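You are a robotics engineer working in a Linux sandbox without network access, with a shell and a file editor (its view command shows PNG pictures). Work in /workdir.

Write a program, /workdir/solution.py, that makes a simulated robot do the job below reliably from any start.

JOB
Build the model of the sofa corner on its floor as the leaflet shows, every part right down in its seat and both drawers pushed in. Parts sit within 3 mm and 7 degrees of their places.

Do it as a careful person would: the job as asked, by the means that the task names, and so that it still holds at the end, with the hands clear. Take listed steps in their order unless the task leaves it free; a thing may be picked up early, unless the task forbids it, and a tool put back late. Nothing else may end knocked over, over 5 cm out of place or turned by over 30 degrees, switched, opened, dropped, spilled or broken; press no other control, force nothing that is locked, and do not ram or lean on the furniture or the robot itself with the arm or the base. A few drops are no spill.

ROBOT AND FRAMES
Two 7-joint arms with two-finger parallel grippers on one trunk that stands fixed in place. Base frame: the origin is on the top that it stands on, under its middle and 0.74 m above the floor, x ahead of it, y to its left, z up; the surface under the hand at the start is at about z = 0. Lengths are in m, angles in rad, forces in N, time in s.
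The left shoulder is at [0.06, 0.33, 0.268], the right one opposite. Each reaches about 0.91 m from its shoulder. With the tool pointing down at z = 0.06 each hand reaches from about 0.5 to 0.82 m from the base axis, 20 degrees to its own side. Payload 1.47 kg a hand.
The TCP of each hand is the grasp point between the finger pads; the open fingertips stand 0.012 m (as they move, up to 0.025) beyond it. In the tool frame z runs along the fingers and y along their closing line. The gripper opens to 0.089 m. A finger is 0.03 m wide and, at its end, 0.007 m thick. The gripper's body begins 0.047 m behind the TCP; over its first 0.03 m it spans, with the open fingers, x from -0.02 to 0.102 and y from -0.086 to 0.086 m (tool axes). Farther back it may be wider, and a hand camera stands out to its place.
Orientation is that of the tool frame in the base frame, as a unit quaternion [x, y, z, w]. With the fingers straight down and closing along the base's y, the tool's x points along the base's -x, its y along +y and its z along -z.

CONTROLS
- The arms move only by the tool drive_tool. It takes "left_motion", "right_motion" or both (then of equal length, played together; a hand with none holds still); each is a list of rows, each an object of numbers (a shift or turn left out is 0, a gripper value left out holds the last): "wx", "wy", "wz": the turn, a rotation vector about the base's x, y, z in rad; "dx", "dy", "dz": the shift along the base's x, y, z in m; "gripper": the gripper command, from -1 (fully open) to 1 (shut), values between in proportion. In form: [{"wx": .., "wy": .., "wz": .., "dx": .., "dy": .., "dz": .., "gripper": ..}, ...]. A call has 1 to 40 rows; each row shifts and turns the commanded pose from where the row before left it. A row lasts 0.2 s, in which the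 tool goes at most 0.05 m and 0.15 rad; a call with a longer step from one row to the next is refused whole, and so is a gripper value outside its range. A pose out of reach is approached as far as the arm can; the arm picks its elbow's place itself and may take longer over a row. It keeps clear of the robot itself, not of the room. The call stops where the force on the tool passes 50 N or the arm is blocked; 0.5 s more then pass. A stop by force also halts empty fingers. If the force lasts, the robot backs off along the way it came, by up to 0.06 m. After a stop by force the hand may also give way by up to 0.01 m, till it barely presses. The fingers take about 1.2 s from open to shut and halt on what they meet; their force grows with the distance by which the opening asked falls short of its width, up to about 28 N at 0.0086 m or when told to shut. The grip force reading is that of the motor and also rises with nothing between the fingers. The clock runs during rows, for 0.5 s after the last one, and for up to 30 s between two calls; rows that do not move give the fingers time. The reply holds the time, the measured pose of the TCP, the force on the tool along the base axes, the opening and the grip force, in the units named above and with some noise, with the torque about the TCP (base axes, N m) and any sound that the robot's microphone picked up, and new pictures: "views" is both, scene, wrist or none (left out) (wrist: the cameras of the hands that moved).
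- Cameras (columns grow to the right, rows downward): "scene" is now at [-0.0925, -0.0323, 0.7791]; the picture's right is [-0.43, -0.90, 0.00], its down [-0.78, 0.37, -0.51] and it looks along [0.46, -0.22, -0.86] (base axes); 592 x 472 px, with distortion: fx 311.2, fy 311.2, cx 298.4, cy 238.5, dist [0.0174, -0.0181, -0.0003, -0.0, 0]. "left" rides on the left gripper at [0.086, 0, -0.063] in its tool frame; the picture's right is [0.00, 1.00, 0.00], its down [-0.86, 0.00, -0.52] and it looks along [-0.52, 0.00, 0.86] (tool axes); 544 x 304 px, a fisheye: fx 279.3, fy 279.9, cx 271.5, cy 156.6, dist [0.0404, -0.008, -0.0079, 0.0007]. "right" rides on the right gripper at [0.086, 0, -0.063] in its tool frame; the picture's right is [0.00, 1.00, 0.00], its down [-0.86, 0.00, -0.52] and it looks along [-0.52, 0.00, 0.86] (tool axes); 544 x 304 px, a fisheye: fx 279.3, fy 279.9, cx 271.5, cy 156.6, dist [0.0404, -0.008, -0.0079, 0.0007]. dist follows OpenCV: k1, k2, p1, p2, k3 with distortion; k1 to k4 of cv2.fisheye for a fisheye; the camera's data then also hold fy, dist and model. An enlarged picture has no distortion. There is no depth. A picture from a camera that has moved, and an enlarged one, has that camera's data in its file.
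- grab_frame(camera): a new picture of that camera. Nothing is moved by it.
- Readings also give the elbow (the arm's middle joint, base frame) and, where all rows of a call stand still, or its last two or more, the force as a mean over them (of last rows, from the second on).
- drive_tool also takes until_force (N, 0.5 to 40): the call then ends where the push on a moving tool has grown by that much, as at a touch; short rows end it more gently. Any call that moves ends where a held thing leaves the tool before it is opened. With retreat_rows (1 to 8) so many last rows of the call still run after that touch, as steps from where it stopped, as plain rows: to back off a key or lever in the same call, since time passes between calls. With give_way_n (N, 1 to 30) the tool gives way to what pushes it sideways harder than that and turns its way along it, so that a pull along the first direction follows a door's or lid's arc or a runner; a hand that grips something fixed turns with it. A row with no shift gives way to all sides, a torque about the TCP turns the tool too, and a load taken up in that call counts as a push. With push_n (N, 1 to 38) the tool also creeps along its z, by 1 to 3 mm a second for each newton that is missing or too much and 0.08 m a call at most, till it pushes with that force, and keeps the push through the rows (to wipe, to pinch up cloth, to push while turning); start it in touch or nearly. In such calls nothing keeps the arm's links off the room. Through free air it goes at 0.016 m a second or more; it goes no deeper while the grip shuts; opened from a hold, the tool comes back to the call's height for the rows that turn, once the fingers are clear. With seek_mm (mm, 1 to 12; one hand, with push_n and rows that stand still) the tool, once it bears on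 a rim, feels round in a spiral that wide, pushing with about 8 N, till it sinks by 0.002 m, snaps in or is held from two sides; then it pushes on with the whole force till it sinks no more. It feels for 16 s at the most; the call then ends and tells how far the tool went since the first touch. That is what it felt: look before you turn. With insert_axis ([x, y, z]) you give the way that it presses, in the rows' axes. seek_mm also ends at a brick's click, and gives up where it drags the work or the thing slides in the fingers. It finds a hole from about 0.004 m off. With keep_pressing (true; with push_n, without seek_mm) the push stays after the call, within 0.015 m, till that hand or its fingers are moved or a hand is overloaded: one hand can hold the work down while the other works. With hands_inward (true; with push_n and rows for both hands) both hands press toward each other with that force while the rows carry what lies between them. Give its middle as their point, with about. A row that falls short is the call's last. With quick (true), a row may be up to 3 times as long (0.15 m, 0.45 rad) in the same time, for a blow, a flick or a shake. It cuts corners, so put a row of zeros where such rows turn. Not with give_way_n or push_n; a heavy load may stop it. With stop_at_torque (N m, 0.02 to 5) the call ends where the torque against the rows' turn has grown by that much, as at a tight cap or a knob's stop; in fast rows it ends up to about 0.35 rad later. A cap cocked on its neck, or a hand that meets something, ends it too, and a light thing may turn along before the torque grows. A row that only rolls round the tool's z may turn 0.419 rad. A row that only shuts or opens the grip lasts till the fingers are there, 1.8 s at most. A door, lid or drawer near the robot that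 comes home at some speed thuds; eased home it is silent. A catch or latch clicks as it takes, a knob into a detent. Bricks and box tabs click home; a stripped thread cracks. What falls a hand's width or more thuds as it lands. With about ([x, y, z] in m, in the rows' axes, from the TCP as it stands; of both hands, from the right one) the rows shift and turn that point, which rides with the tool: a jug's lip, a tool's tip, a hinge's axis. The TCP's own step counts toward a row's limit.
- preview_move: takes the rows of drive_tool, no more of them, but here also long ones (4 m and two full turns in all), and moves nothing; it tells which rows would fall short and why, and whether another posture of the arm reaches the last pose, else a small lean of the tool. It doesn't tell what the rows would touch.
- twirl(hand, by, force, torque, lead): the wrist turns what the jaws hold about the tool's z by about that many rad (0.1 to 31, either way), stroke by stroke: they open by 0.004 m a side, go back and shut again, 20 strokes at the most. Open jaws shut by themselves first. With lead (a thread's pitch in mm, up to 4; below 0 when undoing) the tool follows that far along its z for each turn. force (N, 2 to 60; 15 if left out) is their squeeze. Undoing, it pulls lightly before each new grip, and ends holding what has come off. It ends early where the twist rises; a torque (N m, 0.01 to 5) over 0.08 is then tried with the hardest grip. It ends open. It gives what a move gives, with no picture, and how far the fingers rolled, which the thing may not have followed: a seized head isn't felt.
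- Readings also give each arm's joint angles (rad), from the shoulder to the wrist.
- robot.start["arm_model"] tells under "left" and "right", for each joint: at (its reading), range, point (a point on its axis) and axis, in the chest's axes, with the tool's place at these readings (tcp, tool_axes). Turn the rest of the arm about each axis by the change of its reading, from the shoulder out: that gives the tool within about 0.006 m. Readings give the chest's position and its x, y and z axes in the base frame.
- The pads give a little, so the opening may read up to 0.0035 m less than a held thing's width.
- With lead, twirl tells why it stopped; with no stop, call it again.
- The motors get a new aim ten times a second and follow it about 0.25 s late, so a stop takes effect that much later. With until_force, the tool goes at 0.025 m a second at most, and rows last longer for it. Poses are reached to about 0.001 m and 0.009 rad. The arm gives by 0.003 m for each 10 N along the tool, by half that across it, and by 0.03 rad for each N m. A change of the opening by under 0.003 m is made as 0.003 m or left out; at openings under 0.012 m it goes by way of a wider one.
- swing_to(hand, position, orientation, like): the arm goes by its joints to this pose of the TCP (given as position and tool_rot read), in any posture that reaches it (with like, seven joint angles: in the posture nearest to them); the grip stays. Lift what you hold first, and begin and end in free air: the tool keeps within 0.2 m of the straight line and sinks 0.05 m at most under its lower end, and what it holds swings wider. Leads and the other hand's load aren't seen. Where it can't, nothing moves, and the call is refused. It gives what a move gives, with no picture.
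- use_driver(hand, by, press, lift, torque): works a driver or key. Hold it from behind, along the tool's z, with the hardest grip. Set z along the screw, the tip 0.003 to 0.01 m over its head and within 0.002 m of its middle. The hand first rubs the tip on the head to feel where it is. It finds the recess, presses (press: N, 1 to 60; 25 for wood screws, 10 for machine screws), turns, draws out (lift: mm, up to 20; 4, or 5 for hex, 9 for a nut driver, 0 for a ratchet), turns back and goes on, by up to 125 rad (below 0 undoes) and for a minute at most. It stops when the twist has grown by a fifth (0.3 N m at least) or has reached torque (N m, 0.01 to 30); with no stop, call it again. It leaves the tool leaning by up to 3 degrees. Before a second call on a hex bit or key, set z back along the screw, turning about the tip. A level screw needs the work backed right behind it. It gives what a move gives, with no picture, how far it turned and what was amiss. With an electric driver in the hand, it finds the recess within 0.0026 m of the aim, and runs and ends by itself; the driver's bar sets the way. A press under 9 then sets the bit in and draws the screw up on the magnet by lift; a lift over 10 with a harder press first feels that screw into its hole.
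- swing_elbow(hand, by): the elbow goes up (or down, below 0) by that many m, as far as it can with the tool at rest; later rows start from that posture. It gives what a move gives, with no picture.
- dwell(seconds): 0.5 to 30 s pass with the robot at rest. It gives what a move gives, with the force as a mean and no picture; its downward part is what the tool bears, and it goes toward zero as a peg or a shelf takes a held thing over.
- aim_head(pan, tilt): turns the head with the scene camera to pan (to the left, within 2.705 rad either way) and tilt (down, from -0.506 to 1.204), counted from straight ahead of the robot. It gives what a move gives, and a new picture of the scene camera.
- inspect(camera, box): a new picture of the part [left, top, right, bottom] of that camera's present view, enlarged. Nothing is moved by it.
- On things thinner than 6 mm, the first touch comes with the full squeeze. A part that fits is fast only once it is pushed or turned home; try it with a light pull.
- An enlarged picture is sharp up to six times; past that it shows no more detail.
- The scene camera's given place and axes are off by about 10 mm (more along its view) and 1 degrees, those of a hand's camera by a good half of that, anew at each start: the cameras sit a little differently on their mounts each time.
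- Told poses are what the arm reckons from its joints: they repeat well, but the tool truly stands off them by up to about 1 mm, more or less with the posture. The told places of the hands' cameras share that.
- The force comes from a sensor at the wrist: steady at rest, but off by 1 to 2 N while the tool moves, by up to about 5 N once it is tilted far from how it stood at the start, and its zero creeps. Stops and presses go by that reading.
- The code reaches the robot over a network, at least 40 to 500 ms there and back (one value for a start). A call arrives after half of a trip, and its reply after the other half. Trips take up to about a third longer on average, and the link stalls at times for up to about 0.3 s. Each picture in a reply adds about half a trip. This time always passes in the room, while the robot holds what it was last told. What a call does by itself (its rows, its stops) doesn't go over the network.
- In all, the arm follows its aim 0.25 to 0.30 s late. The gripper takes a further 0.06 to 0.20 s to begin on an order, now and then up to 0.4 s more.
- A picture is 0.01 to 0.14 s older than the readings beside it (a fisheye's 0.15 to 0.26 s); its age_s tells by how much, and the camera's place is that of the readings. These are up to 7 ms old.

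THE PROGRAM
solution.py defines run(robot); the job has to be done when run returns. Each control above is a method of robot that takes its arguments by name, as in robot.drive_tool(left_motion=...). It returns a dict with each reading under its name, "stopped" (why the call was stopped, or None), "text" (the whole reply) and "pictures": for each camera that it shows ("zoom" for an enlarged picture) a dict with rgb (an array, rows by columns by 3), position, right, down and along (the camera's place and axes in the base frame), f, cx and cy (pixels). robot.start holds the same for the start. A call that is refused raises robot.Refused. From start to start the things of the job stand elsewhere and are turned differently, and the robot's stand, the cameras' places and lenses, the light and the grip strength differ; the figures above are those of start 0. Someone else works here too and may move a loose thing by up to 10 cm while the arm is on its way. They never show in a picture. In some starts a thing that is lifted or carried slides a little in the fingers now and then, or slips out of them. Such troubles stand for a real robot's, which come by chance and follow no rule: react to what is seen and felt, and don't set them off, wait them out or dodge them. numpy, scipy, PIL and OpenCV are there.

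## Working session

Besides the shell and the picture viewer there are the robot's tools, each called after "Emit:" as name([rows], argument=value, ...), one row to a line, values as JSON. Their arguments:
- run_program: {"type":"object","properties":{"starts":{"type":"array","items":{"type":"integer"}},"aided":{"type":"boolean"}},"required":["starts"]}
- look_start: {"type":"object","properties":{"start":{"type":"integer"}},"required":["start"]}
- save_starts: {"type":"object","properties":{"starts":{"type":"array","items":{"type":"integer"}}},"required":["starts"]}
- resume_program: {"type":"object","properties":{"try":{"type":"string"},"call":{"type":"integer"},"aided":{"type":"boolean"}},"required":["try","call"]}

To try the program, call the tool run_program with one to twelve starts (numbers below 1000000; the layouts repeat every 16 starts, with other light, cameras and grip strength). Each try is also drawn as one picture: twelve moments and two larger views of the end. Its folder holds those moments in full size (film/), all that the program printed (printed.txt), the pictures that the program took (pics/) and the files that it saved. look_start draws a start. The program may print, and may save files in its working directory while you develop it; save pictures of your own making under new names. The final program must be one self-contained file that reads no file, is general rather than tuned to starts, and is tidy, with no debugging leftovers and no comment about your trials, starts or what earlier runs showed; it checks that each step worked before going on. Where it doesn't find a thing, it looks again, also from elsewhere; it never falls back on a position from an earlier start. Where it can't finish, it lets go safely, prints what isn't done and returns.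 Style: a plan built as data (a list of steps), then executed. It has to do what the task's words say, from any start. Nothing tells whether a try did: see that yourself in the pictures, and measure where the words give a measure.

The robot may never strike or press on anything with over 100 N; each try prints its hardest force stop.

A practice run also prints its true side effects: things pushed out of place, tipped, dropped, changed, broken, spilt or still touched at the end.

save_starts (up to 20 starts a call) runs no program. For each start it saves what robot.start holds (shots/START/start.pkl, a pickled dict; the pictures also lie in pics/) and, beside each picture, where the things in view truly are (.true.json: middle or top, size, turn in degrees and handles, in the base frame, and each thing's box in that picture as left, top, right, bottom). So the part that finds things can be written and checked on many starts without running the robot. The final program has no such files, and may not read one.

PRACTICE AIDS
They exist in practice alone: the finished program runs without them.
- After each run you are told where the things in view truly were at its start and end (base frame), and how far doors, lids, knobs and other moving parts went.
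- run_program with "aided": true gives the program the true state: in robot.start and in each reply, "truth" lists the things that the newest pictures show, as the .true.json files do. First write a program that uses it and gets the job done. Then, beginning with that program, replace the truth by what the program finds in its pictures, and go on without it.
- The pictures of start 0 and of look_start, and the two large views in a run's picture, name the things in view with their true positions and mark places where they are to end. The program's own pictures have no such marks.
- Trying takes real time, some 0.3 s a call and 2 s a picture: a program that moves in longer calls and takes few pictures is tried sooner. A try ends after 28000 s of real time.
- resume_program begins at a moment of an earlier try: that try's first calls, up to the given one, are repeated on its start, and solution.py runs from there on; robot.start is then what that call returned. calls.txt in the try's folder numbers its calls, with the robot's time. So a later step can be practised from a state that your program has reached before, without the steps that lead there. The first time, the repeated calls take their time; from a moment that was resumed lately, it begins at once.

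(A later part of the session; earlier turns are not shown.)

```bash
cd /workdir && wc -l src/*.py dev/*.py
```

```text
   180 src/a_geometry.py
   173 src/b_space.py
   181 src/c_view.py
   130 src/d_parts.py
   183 src/e_robot.py
    82 src/f_sight.py
   193 src/fa_spot.py
   170 src/g_moves.py
   122 src/h_survey.py
   229 src/i_grasp.py
   163 src/j_work.py
    38 src/k_plan.py
    57 dev/base.py
     5 dev/build.py
    26 dev/chk.py
    17 dev/d2.py
    25 dev/data.py
    54 dev/dims.py
     7 dev/gn.py
    26 dev/kin.py
    22 dev/lib.py
    24 dev/mkset.py
    14 dev/mont.py
    32 dev/p1.py
    19 dev/p2.py
    11 dev/p3.py
    16 dev/p4.py
    17 dev/p5.py
    10 dev/pm.py
     6 dev/s1.py
    13 dev/s10.py
     9 dev/s11.py
    42 dev/s12.py
    12 dev/s13.py
    15 dev/s14.py
    12 dev/s15.py
     5 dev/s2.py
     6 dev/s3.py
     5 dev/s4.py
    36 dev/s5.py
     9 dev/s6.py
     5 dev/s7.py
     5 dev/s8.py
    23 dev/s9.py
     8 dev/t1.py
    10 dev/t10.py
     9 dev/t11.py
     8 dev/t12.py
    42 dev/t2.py
    27 dev/t3.py
    27 dev/t3b.py
    24 dev/t4.py
    14 dev/t5.py
    22 dev/t6.py
    26 dev/t7.py
     8 dev/t8.py
    36 dev/t9.py
    12 dev/u1.py
    18 dev/u2.py
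    14 dev/u3.py
    14 dev/u4.py
    11 dev/u5.py
    14 dev/u6.py
    40 dev/vis.py
    54 dev/x1.py
    42 dev/x2.py
    40 dev/x3.py
    29 dev/x4.py
    10 dev/x5.py
    43 dev/x6.py
  3031 total
```

```bash
cd /workdir && cat src/a_geometry.py src/b_space.py src/c_view.py
```

```text
import functools
import itertools
from dataclasses import dataclass

import cv2
import numpy as np
from scipy.optimize import least_squares
from scipy.spatial import ConvexHull
from scipy.spatial.transform import Rotation

MM = 1e-3
DEG = np.pi / 180
BOTH = (-1, 1)
UP = np.array([0.0, 0.0, 1.0])
inv = np.linalg.inv
norm = np.linalg.norm


# ---------------------------------------------------------------------------
# Frames: 4 x 4 matrices
# ---------------------------------------------------------------------------

def frame(position=(0, 0, 0), turn=(0, 0, 0)):
    """A frame from its origin and a rotation vector or matrix."""
    T = np.eye(4)
    T[:3, 3] = position
    T[:3, :3] = turn if np.ndim(turn) == 2 else Rotation.from_rotvec(turn).as_matrix()
    return T


def upright(x, y, z=0.0, yaw=0.0):
    return frame((x, y, z), (0, 0, yaw))


def twist(v):
    return frame(v[:3], v[3:])


def turn_of(T):
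    return Rotation.from_matrix(T[:3, :3]).as_rotvec()


def yaw_of(T):
    return np.arctan2(T[1, 0] - T[0, 1], T[0, 0] + T[1, 1])


def apply(T, points):
    return np.asarray(points) @ T[:3, :3].T + T[:3, 3]


def shifted(T, step):
    return frame(step) @ T


def raised(T, height):
    return shifted(T, (0, 0, height))


def unit(v):
    return v / np.maximum(norm(v, axis=-1, keepdims=True), 1e-12)


def dot(a, b):
    return (a * b).sum(-1)


def wrap(angle):
    return (angle + np.pi) % (2 * np.pi) - np.pi


# ---------------------------------------------------------------------------
# Shapes: convex solids and outlines on their faces (sizes in mm)
# ---------------------------------------------------------------------------

OUTLINE, CREASE, HOLE = range(3)


class Solid:
    """A convex body with its faces and edges."""

    def __init__(self, points, creases=True, outlined=True):
        points = np.asarray(points, float) * MM
        hull = ConvexHull(points)
        normals = hull.equations[:, :3]
        one, two = np.repeat(np.arange(len(normals)), 3), hull.neighbors.ravel()
        bend = dot(normals[one], normals[two])
        keep = (one < two) & (bend < 1 - 1e-8) & outlined
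        self.corners = points[hull.vertices]
        self.planes = np.unique(hull.equations.round(7), axis=0)
        self.edges = np.stack([points[hull.simplices[:, [1, 2, 0]].ravel()],
                               points[hull.simplices[:, [2, 0, 1]].ravel()],
                               normals[one], normals[two]], 1)[keep]
        self.sharp = (bend < 0.5)[keep] & creases

    def blocks(self, eye, ends):
        """Which of the lines from the eye to these points pass through the body."""
        height = self.planes[:, :3] @ eye + self.planes[:, 3]
        rate = (ends - eye) @ self.planes[:, :3].T
        at = -height / np.where(np.abs(rate) < 1e-12, 1e-12, rate)
        enter = np.where(rate < 0, at, 0).max(1)
        return np.maximum(enter, 0) < np.minimum(np.where(rate >= 0, at, 1).min(1), 1)


def box(x, y, z, rounded=0.0, **looks):
    """A box over the ranges x, y and z."""
    low, high = np.array([x, y, z], float).T
    corners = np.array(list(itertools.product(*zip(low + rounded, high - rounded))))
    if not rounded:
        return Solid(corners, **looks)
    octant = unit(np.array([v for v in itertools.product(range(4), repeat=3) if sum(v) == 3], float))
    signs = np.sign(corners - (low + high) / 2)
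    return Solid((corners[:, None] + rounded * signs[:, None] * octant).reshape(-1, 3), False)


def circle(x, y, z, radius, sides=32):
    angles = np.arange(sides) * 2 * np.pi / sides
    return np.c_[x + radius * np.cos(angles), y + radius * np.sin(angles), np.full(sides, z)]


def rectangle(x, y, z, width, depth):
    return [(x + i * width / 2, y + j * depth / 2, z) for i, j in ((-1, -1), (1, -1), (1, 1), (-1, 1))]


def turned(profile, x=0.0, y=0.0, sides=32, creases=False, **looks):
    """A convex body of revolution from (height, radius) pairs."""
    return Solid(np.vstack([circle(x, y, z, r, sides) for z, r in profile]), creases, **looks)


def span(size, middle=0.0):
    return middle - size / 2, middle + size / 2


class Shape:
    """Solids, and dark holes in their faces (corners counter-clockwise, seen from outside)."""

    def __init__(self, solids, holes=()):
        self.solids = solids
        edges = [s.edges for s in solids]
        kinds = [np.where(s.sharp, CREASE, OUTLINE) for s in solids]
        for hole in holes:
            ring = np.asarray(hole, float) * MM
            normal = np.tile(unit(np.cross(ring[1] - ring[0], ring[2] - ring[1])), (len(ring), 1))
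            edges.append(np.stack([ring, np.roll(ring, -1, 0), normal, normal], 1))
            kinds.append(np.full(len(ring), HOLE))
        self.edges, self.kinds = np.concatenate(edges), np.concatenate(kinds)
        self.corners = np.vstack([s.corners for s in solids])
        self.low, self.high = self.corners.min(0), self.corners.max(0)
        self.middle = (self.low + self.high) / 2
        self.radius = norm(self.corners - self.middle, axis=1).max()

    def blocks(self, eye, ends):
        hit = np.zeros(len(ends), bool)
        along = unit(ends - eye)
        near = norm(np.cross(self.middle - eye, along), axis=1) < self.radius
        if near.any():
            for solid in self.solids:
                hit[near] |= solid.blocks(eye, ends[near])
        return hit

    def contour(self, eye, step):
        """Points on the edges that the eye sees, with outward direction, share of length and kind."""
        a, b, one, two = self.edges.transpose(1, 0, 2)
        sight = unit(eye - a)
        faces = np.array([dot(sight, one), dot(sight, two)])
        rim = (faces[0] > 0) != (faces[1] > 0)
        seen = rim | ((faces.min(0) > 0.12) & (self.kinds != OUTLINE))
        across = np.cross(b - a, sight)[seen]
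        kind = np.where(rim, OUTLINE, self.kinds)[seen]
        outward = unit(across) * np.where((kind == HOLE) | (dot(across, (one + two)[seen]) > 0), 1, -1)[:, None]
        length = norm(across, axis=1) / step
        count = np.maximum(1, np.round(length)).astype(int)
        index = np.repeat(np.arange(len(count)), count)
        part = (np.arange(len(index)) - np.repeat(np.cumsum(count) - count, count) + 0.5) / count[index]
        points = a[seen][index] + part[:, None] * (b - a)[seen][index]
        outward, kind, share = outward[index], kind[index], (length / count)[index]
        ray = unit(points - eye)
        probe = points + np.where(kind[:, None] == OUTLINE, 0.3 * MM * outward + 4 * MM * ray, -0.6 * MM * ray)
        keep = share > 0.04
        keep[keep] = ~self.blocks(eye, probe[keep])
        return points[keep], outward[keep], share[keep], kind[keep]


# ---------------------------------------------------------------------------
# Room taken up by things: blocks with round edges, each a 5 x 3 array of
# middle, three half sides and radius
# ---------------------------------------------------------------------------

def block(x, y, z, radius=0.0):
    """A block over the ranges x, y and z (mm)."""
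    low, high = np.sort([x, y, z], axis=1).T * MM
    return np.vstack([(low + high) / 2, np.diag((high - low) / 2 - radius * MM), [radius * MM, 0, 0]])


def capsule(a, b, radius):
    a, b = np.broadcast_arrays(np.asarray(a, float), b)
    return np.stack([(a + b) / 2, (b - a) / 2, 0 * a, 0 * a, 0 * a + (radius, 0, 0)], -2)


def carried(T, blocks):
    """The blocks at one frame, or at each of many."""
    moved = np.asarray(blocks) @ np.swapaxes(T[..., None, :3, :3], -1, -2)
    moved[..., 0, :] += T[..., None, :3, 3]
    moved[..., 4, :] = np.asarray(blocks)[..., 4, :]
    return moved


def as_cover(blocks):
    """The blocks as things that hide what lies behind them: (shape, pose) pairs."""
    signs = np.array(list(itertools.product(BOTH, repeat=3)))
    ball = unit(np.array([v for v in itertools.product((-1, 0, 1), repeat=3) if any(v)], float))
    clouds = [(b[0] + signs @ b[1:4])[:, None] + 1.05 * b[4, 0] * ball for b in blocks]
    return [(Shape([Solid(np.unique(cloud.reshape(-1, 3) / MM, axis=0), outlined=False)]), np.eye(4)) for cloud in clouds]


def nearest(blocks, points):
    """The points of the blocks' cores that are nearest to these."""
    middle, sides = blocks[..., 0, :], blocks[..., 1:4, :]
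    share = np.einsum("...ij,...j->...i", sides, points - middle) / (dot(sides, sides) + 1e-12)
    return middle + np.einsum("...i,...ij->...j", np.clip(share, -1, 1), sides)


def clearance(blocks, others, far=0.03):
    """For each set of blocks the least gap to the others, up to far; below 0 where they meet."""
    flat = blocks.reshape(-1, 5, 3)
    gaps = np.full(len(flat), far)
    extent = np.abs(flat[:, 1:4]).sum(1) + flat[:, 4, :1] + far
    low, high = (flat[:, 0] - extent).T.copy(), (flat[:, 0] + extent).T.copy()
    for other in others:
        size = np.abs(other[1:4]).sum(0) + other[4, 0]
        near = np.flatnonzero((low < (other[0] + size)[:, None]).all(0) & (high > (other[0] - size)[:, None]).all(0))
        if not len(near):
            continue
        a = flat[near]
        here = a[:, 0]
        for _ in range(4):
            there = nearest(other, here)
            here = nearest(a, there)
        sides = np.concatenate([a[:, 1:4], np.broadcast_to(other[1:4], (len(a), 3, 3))], 1)
        axes = unit(np.concatenate([sides, (here - there)[:, None]], 1).round(7))
        apart = np.abs(dot(axes, (a[:, 0] - other[0])[:, None])) - np.abs(axes @ sides.transpose(0, 2, 1)).sum(2)
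        apart = np.where(dot(axes, axes) > 0.5, apart, -far).max(1)
        gaps[near] = np.minimum(gaps[near], apart - a[:, 4, 0] - other[4, 0])
    return gaps.reshape(blocks.shape[:-2]).min(-1)


# ---------------------------------------------------------------------------
# The hand and the arm
# ---------------------------------------------------------------------------

OPEN = 0.0888
DOWN = frame(turn=(0, np.pi, 0))


def fingertip(gap):
    """How far the fingertips stand beyond the TCP."""
    return np.sqrt(0.0575 ** 2 - (gap / 2 - 0.008) ** 2) - 0.0326


def finger_ranges(gap):
    inner, tip = gap / 2 / MM, fingertip(gap) / MM
    return [((-x, x), sorted((side * y0, side * y1)), z) for side in (-1, 1) for x, y0, y1, z in (
        (16, inner, inner + 7, (tip - 38, tip)),
        (8, inner + 7, inner + 14, (tip - 38, tip - 10)),
        (16, inner, inner + 28, (tip - 54, tip - 36)))]


def hand_blocks(gap):
    """Fingers, knuckles, body and camera in the tool frame."""
    return np.array([block(*ranges) for ranges in finger_ranges(gap)] + [
        block((-20, 20), span(gap / MM + 84), (-105, fingertip(gap) / MM - 54), 8),
        block((-40, 40), (-55, 55), (-160, -75), 25),
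        block((-62, -30), (-25, 25), (-115, -72), 5),
        block((20, 104), (-24, 24), (-100, -47), 5)])


class Chain:
    """The joints of one arm. All methods take many postures at once."""

    def __init__(self, model, chest):
        self.zero = np.array(model["at"])
        self.low, self.high = np.array(model["range"]).T
        self.points = apply(chest, model["point"])
        self.axes = unit(np.array(model["axis"]) @ chest[:3, :3].T)
        self.tool = chest @ frame(model["tcp"], Rotation.from_matrix(np.array(model["tool_axes"]).T).as_matrix())
        self.cross = np.cross(np.eye(3), self.axes[:, None])
        self.foot = self.points[0] * (1, 1, 0)
        self.sense = np.sign(self.axes[0, 2])

    def forward(self, q):
        """Tool frames, and the joints' points and axes."""
        q = np.atleast_2d(q) - self.zero
        turns = (np.eye(3) + np.sin(q)[..., None, None] * self.cross
                 + (1 - np.cos(q))[..., None, None] * (self.cross @ self.cross))
        T = np.tile(np.eye(4), (len(q), 1, 1))
        points, axes = np.empty((2, len(q), 7, 3))
        for i in range(7):
            points[:, i] = T[:, :3, :3] @ self.points[i] + T[:, :3, 3]
            axes[:, i] = T[:, :3, :3] @ self.axes[i]
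            T[:, :3, :3] = T[:, :3, :3] @ turns[:, i]
            T[:, :3, 3] = points[:, i] - T[:, :3, :3] @ self.points[i]
        return T @ self.tool, points, axes

    def solve(self, goals, q, rounds):
        """Postures for these tool frames, reached from q by the least motion, and what they miss by."""
        for _ in range(rounds):
            T, points, axes = self.forward(q)
            turn = Rotation.from_matrix(goals[:, :3, :3] @ T[:, :3, :3].transpose(0, 2, 1)).as_rotvec()
            miss = np.c_[goals[:, :3, 3] - T[:, :3, 3], 0.25 * turn]
            rates = np.concatenate([np.cross(axes, T[:, None, :3, 3] - points), 0.25 * axes], 2)
            step = (rates @ np.linalg.solve(rates.transpose(0, 2, 1) @ rates + 2e-4 * np.eye(6), miss[..., None]))[..., 0]
            q = q + step / np.maximum(1, np.abs(step).max(1, keepdims=True) / 0.5)
        return q, norm(miss, axis=1)

    def follow(self, paths, q):
        """The postures along paths of tool frames, and the most that each path is missed by."""
        q = np.broadcast_to(q, (len(paths), 7))
        postures, worst = [], np.zeros(len(paths))
        for goals in paths.transpose(1, 0, 2, 3):
            q, miss = self.solve(goals, q, 3)
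            postures.append(q)
            worst = np.maximum(worst, miss)
        return np.stack(postures, 1), worst

    def leeway(self, q):
        return np.minimum(q - self.low, self.high - q).min(-1)

    def poised(self, bearing, roll=0.0):
        """The posture with the elbow up and the tool high and pointing down, toward this bearing."""
        return np.stack(np.broadcast_arrays(self.sense * bearing, -0.1, 0.0, 1.85, 0.0, 1.39, roll), -1)

    def above(self, tools):
        """The poised posture with the bearing and the yaw of a tool frame, or of each of many."""
        where = tools[..., :3, 3] - self.foot
        bearing = np.arctan2(where[..., 1], where[..., 0])
        yaw = np.arctan2(tools[..., 1, 0] + tools[..., 0, 1], tools[..., 0, 0] - tools[..., 1, 1])
        bearing = np.clip(bearing, -1.5, 1.5)
        return self.poised(bearing, np.clip(self.sense * wrap(bearing - yaw), -2.9, 2.9))

    def links(self, q):
        """Blocks of the column and upper arm (four), and of the elbow, forearm and wrist."""
        T, points, axes = self.forward(q)
        shoulder, bend, elbow, wrist, roll = points[:, [0, 2, 3, 4, 6]].transpose(1, 0, 2)
        forearm = wrist + 0.2 * axes[:, 4] * np.sign(dot(axes[:, 4], elbow - wrist))[:, None]
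        motor, crank = shoulder + self.sense * 0.08 * axes[:, 1], elbow - self.sense * 0.08 * axes[:, 3]
        return np.stack([capsule(self.foot, shoulder, 0.055),
                         capsule(motor, motor + 0.12 * unit(bend - shoulder), 0.055),
                         capsule(shoulder, motor, 0.055),
                         capsule(shoulder, bend, 0.052),
                         capsule(elbow, crank, 0.054),
                         capsule(crank, forearm + 0.7 * (crank - elbow), 0.048),
                         capsule(forearm, wrist, 0.052),
                         capsule(wrist - 0.04 * axes[:, 5], wrist + 0.04 * axes[:, 5], 0.05),
                         capsule(roll - 0.11 * T[:, :3, 2], roll, 0.045)], 1)


# ---------------------------------------------------------------------------
# Pictures, and the fit of shapes to their edges
# ---------------------------------------------------------------------------

class View:
    """A picture with its camera; fix is the camera's true frame in its told one."""

    def __init__(self, picture, fix=np.eye(4), cover=()):
        self.rgb = picture.get("rgb")
        self.size = np.array(self.rgb.shape[1::-1])
        axes = np.array([picture["right"], picture["down"], picture["along"]]).T
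        self.told = frame(picture["position"], Rotation.from_matrix(axes).as_matrix())
        self.T = self.told @ fix
        self.focal = np.array([picture["f"], picture.get("fy", picture["f"])])
        self.centre = np.array([picture["cx"], picture["cy"]])
        self.lens, self.dist = picture.get("model"), picture.get("dist")
        self.cover = list(cover)
        self.bounds = np.array([(0, 0), self.size - 1], float)
        self._smooth = None

    @property
    def eye(self):
        return self.T[:3, 3]

    def pixel(self, local):
        """Pixels of points given in the camera's frame."""
        side, depth = local[..., :2], local[..., 2:]
        if self.lens == "fisheye":
            off = np.maximum(norm(side, axis=-1, keepdims=True), 1e-9)
            angle = np.arctan2(off, depth)
            plane = side / off * angle * np.polyval([*self.dist[3::-1], 1], np.minimum(angle ** 2, 1.7))
        else:
            plane = side / np.maximum(depth, 1e-4)
            if self.lens:
                plane = plane * np.polyval([*self.dist[1::-1], 1], np.minimum(dot(plane, plane), 2))[..., None]
        return plane * self.focal + self.centre

    def project(self, points):
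        return self.pixel(apply(inv(self.T), points))

    def holds(self, pixels, margin=0):
        return ((pixels > self.bounds[0] + margin) & (pixels < self.bounds[1] - margin)).all(-1)

    def covered(self, points, cover=()):
        """Which points lie behind the fingers or other known things."""
        hit = np.zeros(len(points), bool)
        for shape, T in [*self.cover, *cover]:
            hit |= shape.blocks(apply(inv(T), self.eye), apply(inv(T), points))
        return hit

    @property
    def smooth(self):
        if self._smooth is None:
            self._smooth = cv2.GaussianBlur(self.rgb.astype(np.float32), (0, 0), 0.8)
        return self._smooth


def sample(image, pixels):
    pixels = np.atleast_3d(pixels).astype(np.float32) if pixels.ndim == 3 else pixels[None].astype(np.float32)
    return cv2.remap(image, pixels[..., 0], pixels[..., 1], cv2.INTER_LINEAR, borderMode=cv2.BORDER_REPLICATE)


class Edges:
    """The contour of a shape in one view, with the picture's edge strength across it."""

    def __init__(self, view, shape, local, reach, cover=(), count=220):
        eye = inv(local)[:3, 3]
        self.view = view
        self.scale = view.focal[0] / norm(apply(local, shape.middle))
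        self.step = max(3 / self.scale, min(shape.radius * 9 / count, 9 / self.scale))
        points, outward, share, kind = shape.contour(eye, self.step)
        pixels = view.pixel(apply(local, points))
        keep = view.holds(pixels, 3)
        ray = unit(points - eye)
        for side in (-1, 1):
            probes = points + side * 0.7 * MM * outward - 1.5 * MM * ray
            keep[keep] = ~view.covered(apply(view.T @ local, probes[keep]), cover)
        self.seen = share[keep].sum() / max(share.sum(), 1e-9)
        self.points, self.share, self.kind, self.pixels = points[keep], share[keep], kind[keep], pixels[keep]
        tangent = np.cross(outward, ray)[keep]
        along = unit(view.pixel(apply(local, self.points + 1e-4 * tangent)) - self.pixels)
        self.normal = along[:, ::-1] * (1, -1)
        out = view.pixel(apply(local, self.points + 1e-4 * outward[keep])) - self.pixels
        self.normal *= np.sign(dot(self.normal, out))[:, None]
        half = int(reach * self.scale) + 4
        self.offsets = np.arange(-half, half + 1.0)
        self.strength = np.zeros((len(self.points), len(self.offsets)))
        if len(self.points):
            line = self.pixels[:, None] + self.offsets[:, None] * self.normal[:, None]
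            colour = sum(sample(view.smooth, line + k * along[:, None]) for k in (-2.0, 0.0, 2.0)) / 3 + 12
            slope = np.gradient(colour, axis=1) / norm(colour.mean(1) + 12, axis=1)[:, None, None]
            shade = dot(slope, unit(colour))
            tint = norm(slope - shade[..., None] * unit(colour), axis=2)
            self.strength = np.hypot(shade, 4 * tint)
            self.strength[self.kind == HOLE] = np.maximum(shade[self.kind == HOLE], 0)

    def moved(self, local):
        """How far the points go along their normals (pixels) with the shape at another place."""
        return dot(self.view.pixel(apply(local, self.points)) - self.pixels, self.normal)

    def peaks(self, width):
        """Per point the best edge near the contour: its offset and how distinct it is (0 to 1)."""
        s = self.strength
        crest = (s[:, 1:-1] >= s[:, :-2]) & (s[:, 1:-1] > s[:, 2:])
        merit = crest * distinct(s[:, 1:-1]) * np.exp(-0.5 * (self.offsets[1:-1] / width) ** 2)
        rows, best = np.arange(len(s)), merit.argmax(1) + 1
        left, top, right = s[rows, best - 1], s[rows, best], s[rows, best + 1]
        fine = 0.5 * (right - left) / np.maximum(2 * top - left - right, 1e-9)
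        return self.offsets[best] + np.clip(fine, -0.5, 0.5), distinct(top) * (merit.max(1) > 0)

    def ridge(self, blur):
        """The edge strength less its surroundings, smoothed by so many pixels."""
        s = distinct(self.strength).astype(np.float32)
        wide = [cv2.GaussianBlur(s, (2 * int(3 * w) + 1, 1), w, borderType=cv2.BORDER_REPLICATE)
                for w in (blur, 3 * blur + 3)]
        return wide[0] - 0.7 * wide[1]


def distinct(strength):
    return strength ** 2 / (strength ** 2 + 0.016 ** 2)


@dataclass
class Fit:
    x: np.ndarray
    match: float            # share of the contour that lies on an edge of the picture
    seen: float             # share of the contour that is in view
    spread: np.ndarray      # standard error of x
    evidence: float = 0.0   # length of the contour that lies on edges, less that which doesn't (m)


def fit(views, shape, place, x, slack, cover=(), search=None, widths=(1.2, 0.7, 0.4, 0.3, 0.3)):
    """Find the numbers x for which the shape at place(view, x), in the camera's frame, lies on the edges.

    slack tells how far each number may be off, search gives a grid of steps to try first.
    """
    x, slack = np.array(x, float), np.array(slack, float)
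    prior = x.copy()

    def linear(reach):
        edges = [Edges(v, shape, place(v, x), reach, cover) for v in views]
        edges = [e for e in edges if len(e.points) > 5]
        rates = [np.stack([e.moved(place(e.view, x + 1e-4 * d)) for d in np.eye(len(x))], 1) / 1e-4 for e in edges]
        return edges, rates

    if search is not None:
        steps, reach, blur = search
        merit = -0.002 * ((steps / slack) ** 2).sum(1)
        edges, rates = linear(reach)
        for e, rate in zip(edges, rates):
            at = np.clip(np.round(steps @ rate.T - e.offsets[0]), 0, len(e.offsets) - 1).astype(int)
            values = e.ridge(max(1.0, blur * e.scale))[np.arange(len(rate)), at]
            merit += values @ e.share / e.share.sum() / len(edges)
        x += steps[merit.argmax()]
    result = Fit(x, 0.0, 0.0, slack)
    for width in widths:
        edges, rates = linear(3 * width * MM)
        if not edges:
            return Fit(x, 0.0, 0.0, slack)
        soft = np.concatenate([np.full(len(e.points), max(width * MM * e.scale, 1.0)) for e in edges])
        found = [e.peaks(max(width * MM * e.scale, 1.0)) for e in edges]
        offset, clear = (np.concatenate(c) for c in zip(*found))
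        share, rate = np.concatenate([e.share for e in edges]), np.vstack(rates)
        step = np.zeros(len(x))
        for _ in range(4):
            weight = 0.3 * share * clear / (1 + ((offset - rate @ step) / (0.7 * soft)) ** 2) ** 2
            hold = (rate.T * weight) @ rate + np.diag(slack ** -2.0)
            step = np.linalg.solve(hold, (rate.T * weight) @ offset + (prior - x) / slack ** 2)
        x = x + step
        on = clear * (np.abs(offset - rate @ step) < 0.5 + soft)
        length = np.concatenate([e.share * e.step for e in edges])
        result = Fit(x, on @ share / share.sum(), max(e.seen for e in edges), np.sqrt(np.diag(inv(hold))), (2 * on - 1) @ length)
    return result


def grid(*axes):
    """All steps for a search, from (range either way, spacing) for each number."""
    ticks = [np.arange(-round(r / s), round(r / s) + 1) * s for r, s in axes]
    return np.stack(np.meshgrid(*ticks, indexing="ij"), -1).reshape(-1, len(axes))
```

```bash
cd /workdir && cat src/d_parts.py src/e_robot.py
```

```text
# ---------------------------------------------------------------------------
# The kit (mm). Each part has its origin in the middle of its underside,
# x to the right and y to the back as it stands in the model.
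# ---------------------------------------------------------------------------

X, Y, Z = range(3)
ROUND = 0

# Colours as they differ from the table's: log red/green, log green/blue, log brightness.
BEECH, YELLOW, BRASS = (0.08, 0.10, -0.15), (0.03, 0.80, 0.0), (0.11, 0.44, -0.2)
GREY, BLUE, DARK, BLACK = (-0.07, -0.14, 0.1), (-0.2, -0.3, 0.1), (-0.05, -0.22, -0.9), (0.0, -0.07, -1.3)
GREEN, TEAL, BROWN = (-0.32, -0.06, 0.0), (-0.45, -0.16, -0.6), (0.11, -0.05, -0.55)


@dataclass(eq=False)
class Kind:
    name: str
    shape: Shape
    colours: tuple = ()
    grips: tuple = ()       # (closing axis, x, y and z range of what the pads can bear on)
    turns: int = 1          # in how many ways it can be turned on the spot and look the same
    falls: tuple = ()       # the sides that it can come to lie on
    mirrors: bool = False   # its sides mirror the table, so only upper faces show its colour

    def __post_init__(self):
        self.blocks = np.array([block(*np.c_[s.corners.min(0), s.corners.max(0)] / MM) for s in self.shape.solids])
        self.bulk = block(*np.c_[self.shape.low, self.shape.high] / MM)[None]
        self.rests = [np.eye(4)] + [self.lying_on(side) for side in self.falls]

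    def lying_on(self, side):
        """Its pose on the table, with that side down and its middle over the origin."""
        planes = ConvexHull(self.shape.corners).equations
        nearness = planes[:, :3] @ side / -(planes[:, :3] @ self.shape.middle + planes[:, 3])
        down = unit(planes[nearness > nearness.max() * (1 - 1e-6), :3].mean(0))
        T = frame(turn=Rotation.align_vectors([-UP], [down])[0].as_matrix())
        return shifted(T, -np.r_[apply(T, self.shape.middle)[:2], apply(T, self.shape.corners)[:, 2].min()])


@dataclass(eq=False)
class Thing:
    kind: Kind
    pose: np.ndarray

    @property
    def middle(self):
        return apply(self.pose, self.kind.shape.middle)

    @property
    def corners(self):
        return apply(self.pose, self.kind.shape.corners)

    @property
    def blocks(self):
        return carried(self.pose, self.kind.blocks)

    @property
    def coloured(self):
        """For each solid, the corners of what shows the part's colour."""
        clouds = [apply(self.pose, solid.corners) for solid in self.kind.shape.solids]
        return [c[c[:, 2] > c[:, 2].max() - 1 * MM] for c in clouds] if self.kind.mirrors else clouds


def cushion(name, size, axes, holes, **more):
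    flat = [span(length - 6, middle) for length, middle in zip(size, (0, 0, size[2] / 2))]
    whole = [span(size[0]), span(size[1]), (0, size[2])]
    grips = [(axis, *flat[:axis], whole[axis], *flat[axis + 1:]) for axis in axes]
    return Kind(name, Shape([box(*whole, rounded=4)], holes), [YELLOW], grips, **more)


def pin(x, y, foot, top, radius=3.0):
    return turned([(foot, radius), (top - 2, radius), (top, radius - 1.3)], x, y, 16)


def sockets(*places):
    return [circle(x, y, 0, 3.4, 12)[::-1] for x, y in places]


def on_front(outline):
    """An outline drawn on a level face, stood up so that it faces the front."""
    return np.array(outline)[:, [0, 2, 1]]


FRONT, REAR, SIDE, HEAD = (0, -1, 0), (0, 1, 0), (1, 0, 0), (0, 0, 1)
BASE_PINS = [(s * x, y) for s in BOTH for x, y in ((14.7, -8.2), (50.7, -8.2), (75.2, -19.2), (75.2, 2.8), (55, 21.2))]
BUTTONS = [on_front(circle(6.43 * k, z, -7.35, 1.95, 8)) for k in range(-9, 10, 2) for z in (24.9, 38.9)]

FLOOR = Kind("floor", Shape(
    [box((-150, 209), (-141, 80), (0, 30), outlined=False)],
    [circle(66 * i, 17 * j, 30, 4.45, 16) for i in BOTH for j in BOTH]
    + [rectangle(32 * i, -94, 30, 12.65, 48.6) for i in BOTH]
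    + [rectangle(0, 66, 30, 200.9, 12.75), rectangle(152, 26, 30, 100.8, 40.7), circle(-120, 22, 30, 16.3)]))
LEG = Kind("leg", Shape([turned([(0, 3.2), (1, 4.15), (10.6, 4.15)]), turned([(10.6, 4.4), (21.5, 6.5), (32.4, 6.5)]),
                         pin(0, 0, 32.4, 39, 3.5)]),
           [BEECH], [(X, span(13), span(4), (21.5, 32.4))], ROUND, falls=[FRONT])
BASE = Kind("base", Shape([box(span(167.8), span(57.8), (0, 16), rounded=3)] + [pin(x, y, 16, 23.8) for x, y in BASE_PINS],
                          sockets(*itertools.product((-66, 66), (-17, 17)))),
            [YELLOW], [(Y, span(162), span(57.8), (2.5, 13.5))])
PAD = cushion("pad", (63.8, 40.8, 13.9), (X, Y), sockets((-18, 0), (18, 0)), turns=2, falls=[HEAD])
BACK = cushion("back", (167.8, 14.7, 50), (Y, Z), BUTTONS + sockets((-55, 0), (55, 0)), falls=[FRONT, REAR])
ARMREST = cushion("armrest", (16.9, 40.8, 32.2), (X, Y, Z), sockets((0, -11), (0, 11)), turns=2, falls=[SIDE])
TRESTLE = Kind("trestle", Shape([box(span(12), span(48), (0, 12.5)), box(span(12), span(48), (34, 41.4)), pin(0, 0, 41.4, 50)]
                                + [box(span(12), span(4.9, 21.55 * s), (12.5, 34)) for s in BOTH]),
               [GREY], [(Y, span(12), span(48), (0, 41.4)), (X, span(12), span(48), (34, 41.4))], 2, falls=[SIDE], mirrors=True)
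TOP = Kind("table top", Shape([box(span(103.7), span(53.6), (0, 8.5))]),
           [GREEN], [(Y, span(103.7), span(53.6), (0, 8.5))], 2)
STAND = Kind("lamp stand", Shape([turned([(0, 16), (11.5, 16)], creases=True), turned([(82, 5.9), (100, 5.9)], creases=True),
                                  turned([(11.5, 11), (82, 4.5)], outlined=False), pin(0, 0, 100, 112)]),
             [BRASS], [(X, span(11.8), span(4), (82, 100))], ROUND, falls=[FRONT])
SHADE = Kind("lampshade", Shape([turned([(0, 18), (27, 17.1)], creases=True)], sockets((0, 0))),
             [GREY], [(X, span(35.5), span(4), (0, 27))], ROUND, falls=[FRONT, HEAD])
SIDEBOARD = Kind("sideboard", Shape([Solid(rectangle(0, 0, 0, 97.4, 37.4) + rectangle(0, 0, 1.3, 100, 40) + rectangle(0, 0, 77.4, 100, 40))],
                                    [circle(26, 0, 77.4, 7.5)] + [on_front(rectangle(24 * s, 56.5, -20, 44, 21)) for s in BOTH]),
                 [DARK, BLACK], [(Y, span(100), span(40), (0, 77.4)), (Z, span(100), span(40), (0, 77.4))], falls=[FRONT, REAR])
VASE = Kind("vase", Shape([turned([(0, 6.7), (8.2, 6.7)]), turned([(8.2, 7), (13.6, 9.5), (23.8, 9.5), (30.5, 4.7)]),
                           turned([(30.5, 4.7), (36.8, 5.85)], creases=True)]),
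            [TEAL], [(X, span(19), span(4), (13.6, 23.8))], ROUND, falls=[FRONT])
DRAWER = Kind("drawer", Shape([box(span(42.8), (-11, 24), (0, 19.7)), box(span(12), (-24, -11), (4.5, 15.3))]),
              [DARK], [(X, span(12), (-24, -11), (4.5, 15.3)), (X, span(42.8), (-11, 24), (0, 19.7))])
WINDOW = Kind("window", Shape([box(span(200), span(12), (0, 139))]),
              [GREY, BLUE], [(Y, span(200), span(12), (0, 139))], 2)
WINDOW.rests = [upright(0, 0, 6.5 * MM)]

WINDOW_RACK = Kind("window rack", Shape([box(span(220), span(40), (0, 16))]), [BROWN], turns=2)
LEG_RACK = Kind("leg rack", Shape([box(span(160), span(40), (0, 16))], [circle(20 * k, 0, 16, 4.9, 12) for k in (-3, -1, 1, 3)]),
                [BROWN], turns=2)
LEAFLET = Kind("leaflet", Shape([Solid([(210 * s, y + t, z) for s in BOTH for y, z in ((0, 0), (151, 262)) for t in (0, 4)], False)]))
LEAFLET.blocks = np.vstack([carried(frame(turn=(-30 * DEG, 0, 0)), [block(span(424), (-2, 6), (0, 306))]),
                            [block(span(424), (-22, 175), (0, 12)), block(span(300), (80, 175), (0, 140))]])


# ---------------------------------------------------------------------------
# The robot: arms, cameras and head
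# ---------------------------------------------------------------------------

ROW_KEYS = ("dx", "dy", "dz", "wx", "wy", "wz")
CAMERA_PLACE = (0.086, 0.0, -0.063)
PARK_BEARING = 1.4
TRUNK = [capsule((0, 0, -0.05), (0, 0, 0.08), 0.052), block((-120, 66), (-26, 26), (40, 130), 5),
         capsule((0, 0, 0.1), (-0.135, 0, 0.6), 0.04)]


class Trouble(Exception):
    """Something went otherwise than planned."""


def step_between(a, b):
    return np.r_[b[:3, 3] - a[:3, 3], turn_of(b @ inv(a))]


def stepped(T, step):
    return frame(T[:3, 3] + step[:3], Rotation.from_rotvec(step[3:]).as_matrix() @ T[:3, :3])


def as_rows(frames):
    return [dict(zip(ROW_KEYS, map(float, step_between(a, b)))) for a, b in zip(frames, frames[1:])]


def paced(frames, pace):
    """Frames along the same way, spaced so that no row is longer than pace."""
    steps = np.array([step_between(a, b) for a, b in zip(frames, frames[1:])])
    rows = np.maximum(norm(steps[:, :3], axis=1) / pace, norm(steps[:, 3:], axis=1) / 0.13)
    marks = np.r_[0, np.cumsum(rows + 1e-9)]
    places = np.interp(np.linspace(0, marks[-1], int(np.ceil(marks[-1])) + 1), marks, np.arange(len(marks)))
    index = np.minimum(places.astype(int), len(steps) - 1)
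    return [stepped(frames[i], (place - i) * steps[i]) for i, place in zip(index, places)]


def box_around(view, pixel, width, height):
    """A box of pixels about this one that lies within the picture."""
    half = np.minimum(np.array([width, height]) / 2, view.size / 2)
    middle = np.clip(pixel, half, view.size - half)
    return [int(round(v)) for v in (*(middle - half), *(middle + half))]


class Arm:
    """One arm with its hand and camera. aim is the tool frame that it was last told."""

    def __init__(self, rig, name):
        start = rig.robot.start
        self.rig, self.name = rig, name
        self.chain = Chain(start["arm_model"][name], frame(start["chest position"], np.array(start["chest axes"]).T))
        self.parking = self.chain.poised(np.sign(self.chain.foot[1]) * PARK_BEARING)
        self.parked = False
        self.aim = self.tool
        self.lens = View(start["pictures"][name])
        self.mount = frame(CAMERA_PLACE, (inv(self.tool) @ self.lens.told)[:3, :3])
        self.fix, self.table_tint = np.eye(4), None
        self.offsets = []

    def read(self, key):
        return self.rig.reading[f"{self.name}_{key}"]

    @property
    def tool(self):
        return frame(self.read("position"), Rotation.from_quat(self.read("tool_rot")).as_matrix())

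    @property
    def q(self):
        return np.array(self.read("joint angles"))

    @property
    def gap(self):
        return self.read("finger_gap")

    @property
    def force(self):
        return np.array(self.read("ft_force"))

    def play(self, rows, **options):
        """Run rows; returns why they were stopped, if they were."""
        self.parked = False
        stopped = self.rig.call("drive_tool", **{f"{self.name}_motion": rows}, **options)["stopped"]
        for row in rows:
            self.aim = stepped(self.aim, np.array([row.get(key, 0.0) for key in ROW_KEYS]))
        lag = step_between(self.aim, self.tool)
        astray = stopped or "push_n" in options or norm(lag[:3]) > 3 * MM or norm(lag[3:]) > 0.03
        self.aim = stepped(self.aim, lag * (1.0 if astray else 0.2))
        return stopped

    def drive(self, *stretches, pace=0.045, rest=1, grip=None, **options):
        """Go along stretches of tool frames, with a halt between them; returns why it stopped short, if it did."""
        rows, at = [], self.aim
        for stretch in stretches:
            frames = paced([at, *np.reshape(stretch, (-1, 4, 4))], pace)
            if np.abs(frames[-1] - at).max() > 1e-4:
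                rows += [{}] * bool(rows) + as_rows(frames)
            at = frames[-1]
        rows += [{}] * max(rest, not rows)
        if grip is not None:
            rows[0] = {**rows[0], "gripper": float(np.clip(1 - 2 * grip / OPEN, -1, 1))}
        for first in range(0, len(rows), 40):
            stopped = self.play(rows[first:first + 40], **options)
            if stopped:
                return stopped
        return None

    def set_gap(self, gap):
        self.play([{"gripper": float(np.clip(1 - 2 * gap / OPEN, -1, 1))}])

    def can_follow(self, frames):
        """Whether the robot itself finds this way open."""
        reply = self.rig.call("preview_move", **{f"{self.name}_motion": as_rows([self.aim, *frames])})
        return "fall short" not in reply["text"]

    def swing(self, posture, splits=2):
        """Go to a posture by the joints, in shorter swings where the robot finds no way for a long one."""
        T = self.chain.forward(posture)[0][0]
        self.parked = False
        try:
            stopped = self.rig.call("swing_to", hand=self.name, position=T[:3, 3].tolist(), like=posture.tolist(),
                                    orientation=Rotation.from_matrix(T[:3, :3]).as_quat().tolist())["stopped"]
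        except self.rig.robot.Refused as refusal:
            if not splits:
                raise Trouble(f"the {self.name} arm can't swing: {refusal}")
            self.swing(self.chain.poised((self.q[0] + posture[0]) / 2 * self.chain.sense, (self.q[6] + posture[6]) / 2), splits - 1)
            return self.swing(posture, splits - 1)
        self.aim = self.tool
        if stopped:
            raise Trouble(f"the {self.name} arm was stopped: {stopped}")

    def camera(self, tool):
        return tool @ self.mount @ self.fix

    def picture(self, middle, radius):
        """An enlarged picture from the hand that takes in a ball about this point."""
        local = apply(inv(self.camera(self.tool)), middle)
        width = np.clip(2 * self.lens.focal[0] * radius / norm(local), self.lens.size[0] / 6, self.lens.size[0] / 1.5)
        box = box_around(self.lens, self.lens.pixel(local), width, 40)
        picture = self.rig.call("inspect", camera=self.name, box=box)["pictures"]["zoom"]
        self.offsets.append(picture["position"] - apply(self.tool, CAMERA_PLACE))
        view = View({**picture, "position": picture["position"] - np.mean(self.offsets, 0)}, self.fix)
        view.tool = view.told @ inv(self.mount)
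        view.cover = [(Shape([box_with_margin(r) for r in finger_ranges(self.gap)]), view.tool)]
        view.bounds[:, 1] = np.clip(view.centre[1] + view.focal[1] * np.array((-0.78, 0.68)), 0, view.size[1] - 1)
        return view

    def wide_picture(self):
        return self.picture(apply(self.camera(self.tool), (0, 0, 0.4)), 1.0)


def box_with_margin(ranges):
    x, y, z = np.array(ranges, float)
    return box(x + (-1, 1), y + (-0.3, 0.3), z + (-1, 0))


class Rig:
    """The robot and its newest readings."""

    def __init__(self, robot):
        self.robot, self.reading = robot, robot.start
        self.arms = [Arm(self, "left"), Arm(self, "right")]
        self.head = View(robot.start["pictures"]["scene"])
        self.head_fix, self.table_tint = np.eye(4), None

    def call(self, control, **arguments):
        reply = getattr(self.robot, control)(**arguments)
        if "left_position" in reply:
            self.reading = reply
        return reply

    def other(self, arm):
        return self.arms[arm is self.arms[0]]

    def turn_head(self, pan, tilt):
        self.head = View(self.call("aim_head", pan=pan, tilt=tilt)["pictures"]["scene"], self.head_fix)
        return self.head

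    def picture(self, middle, zoom):
        """An enlarged picture from the head."""
        box = box_around(self.head, self.head.project(middle), *self.head.size / zoom)
        return View(self.call("inspect", camera="scene", box=box)["pictures"]["zoom"], self.head_fix)
```

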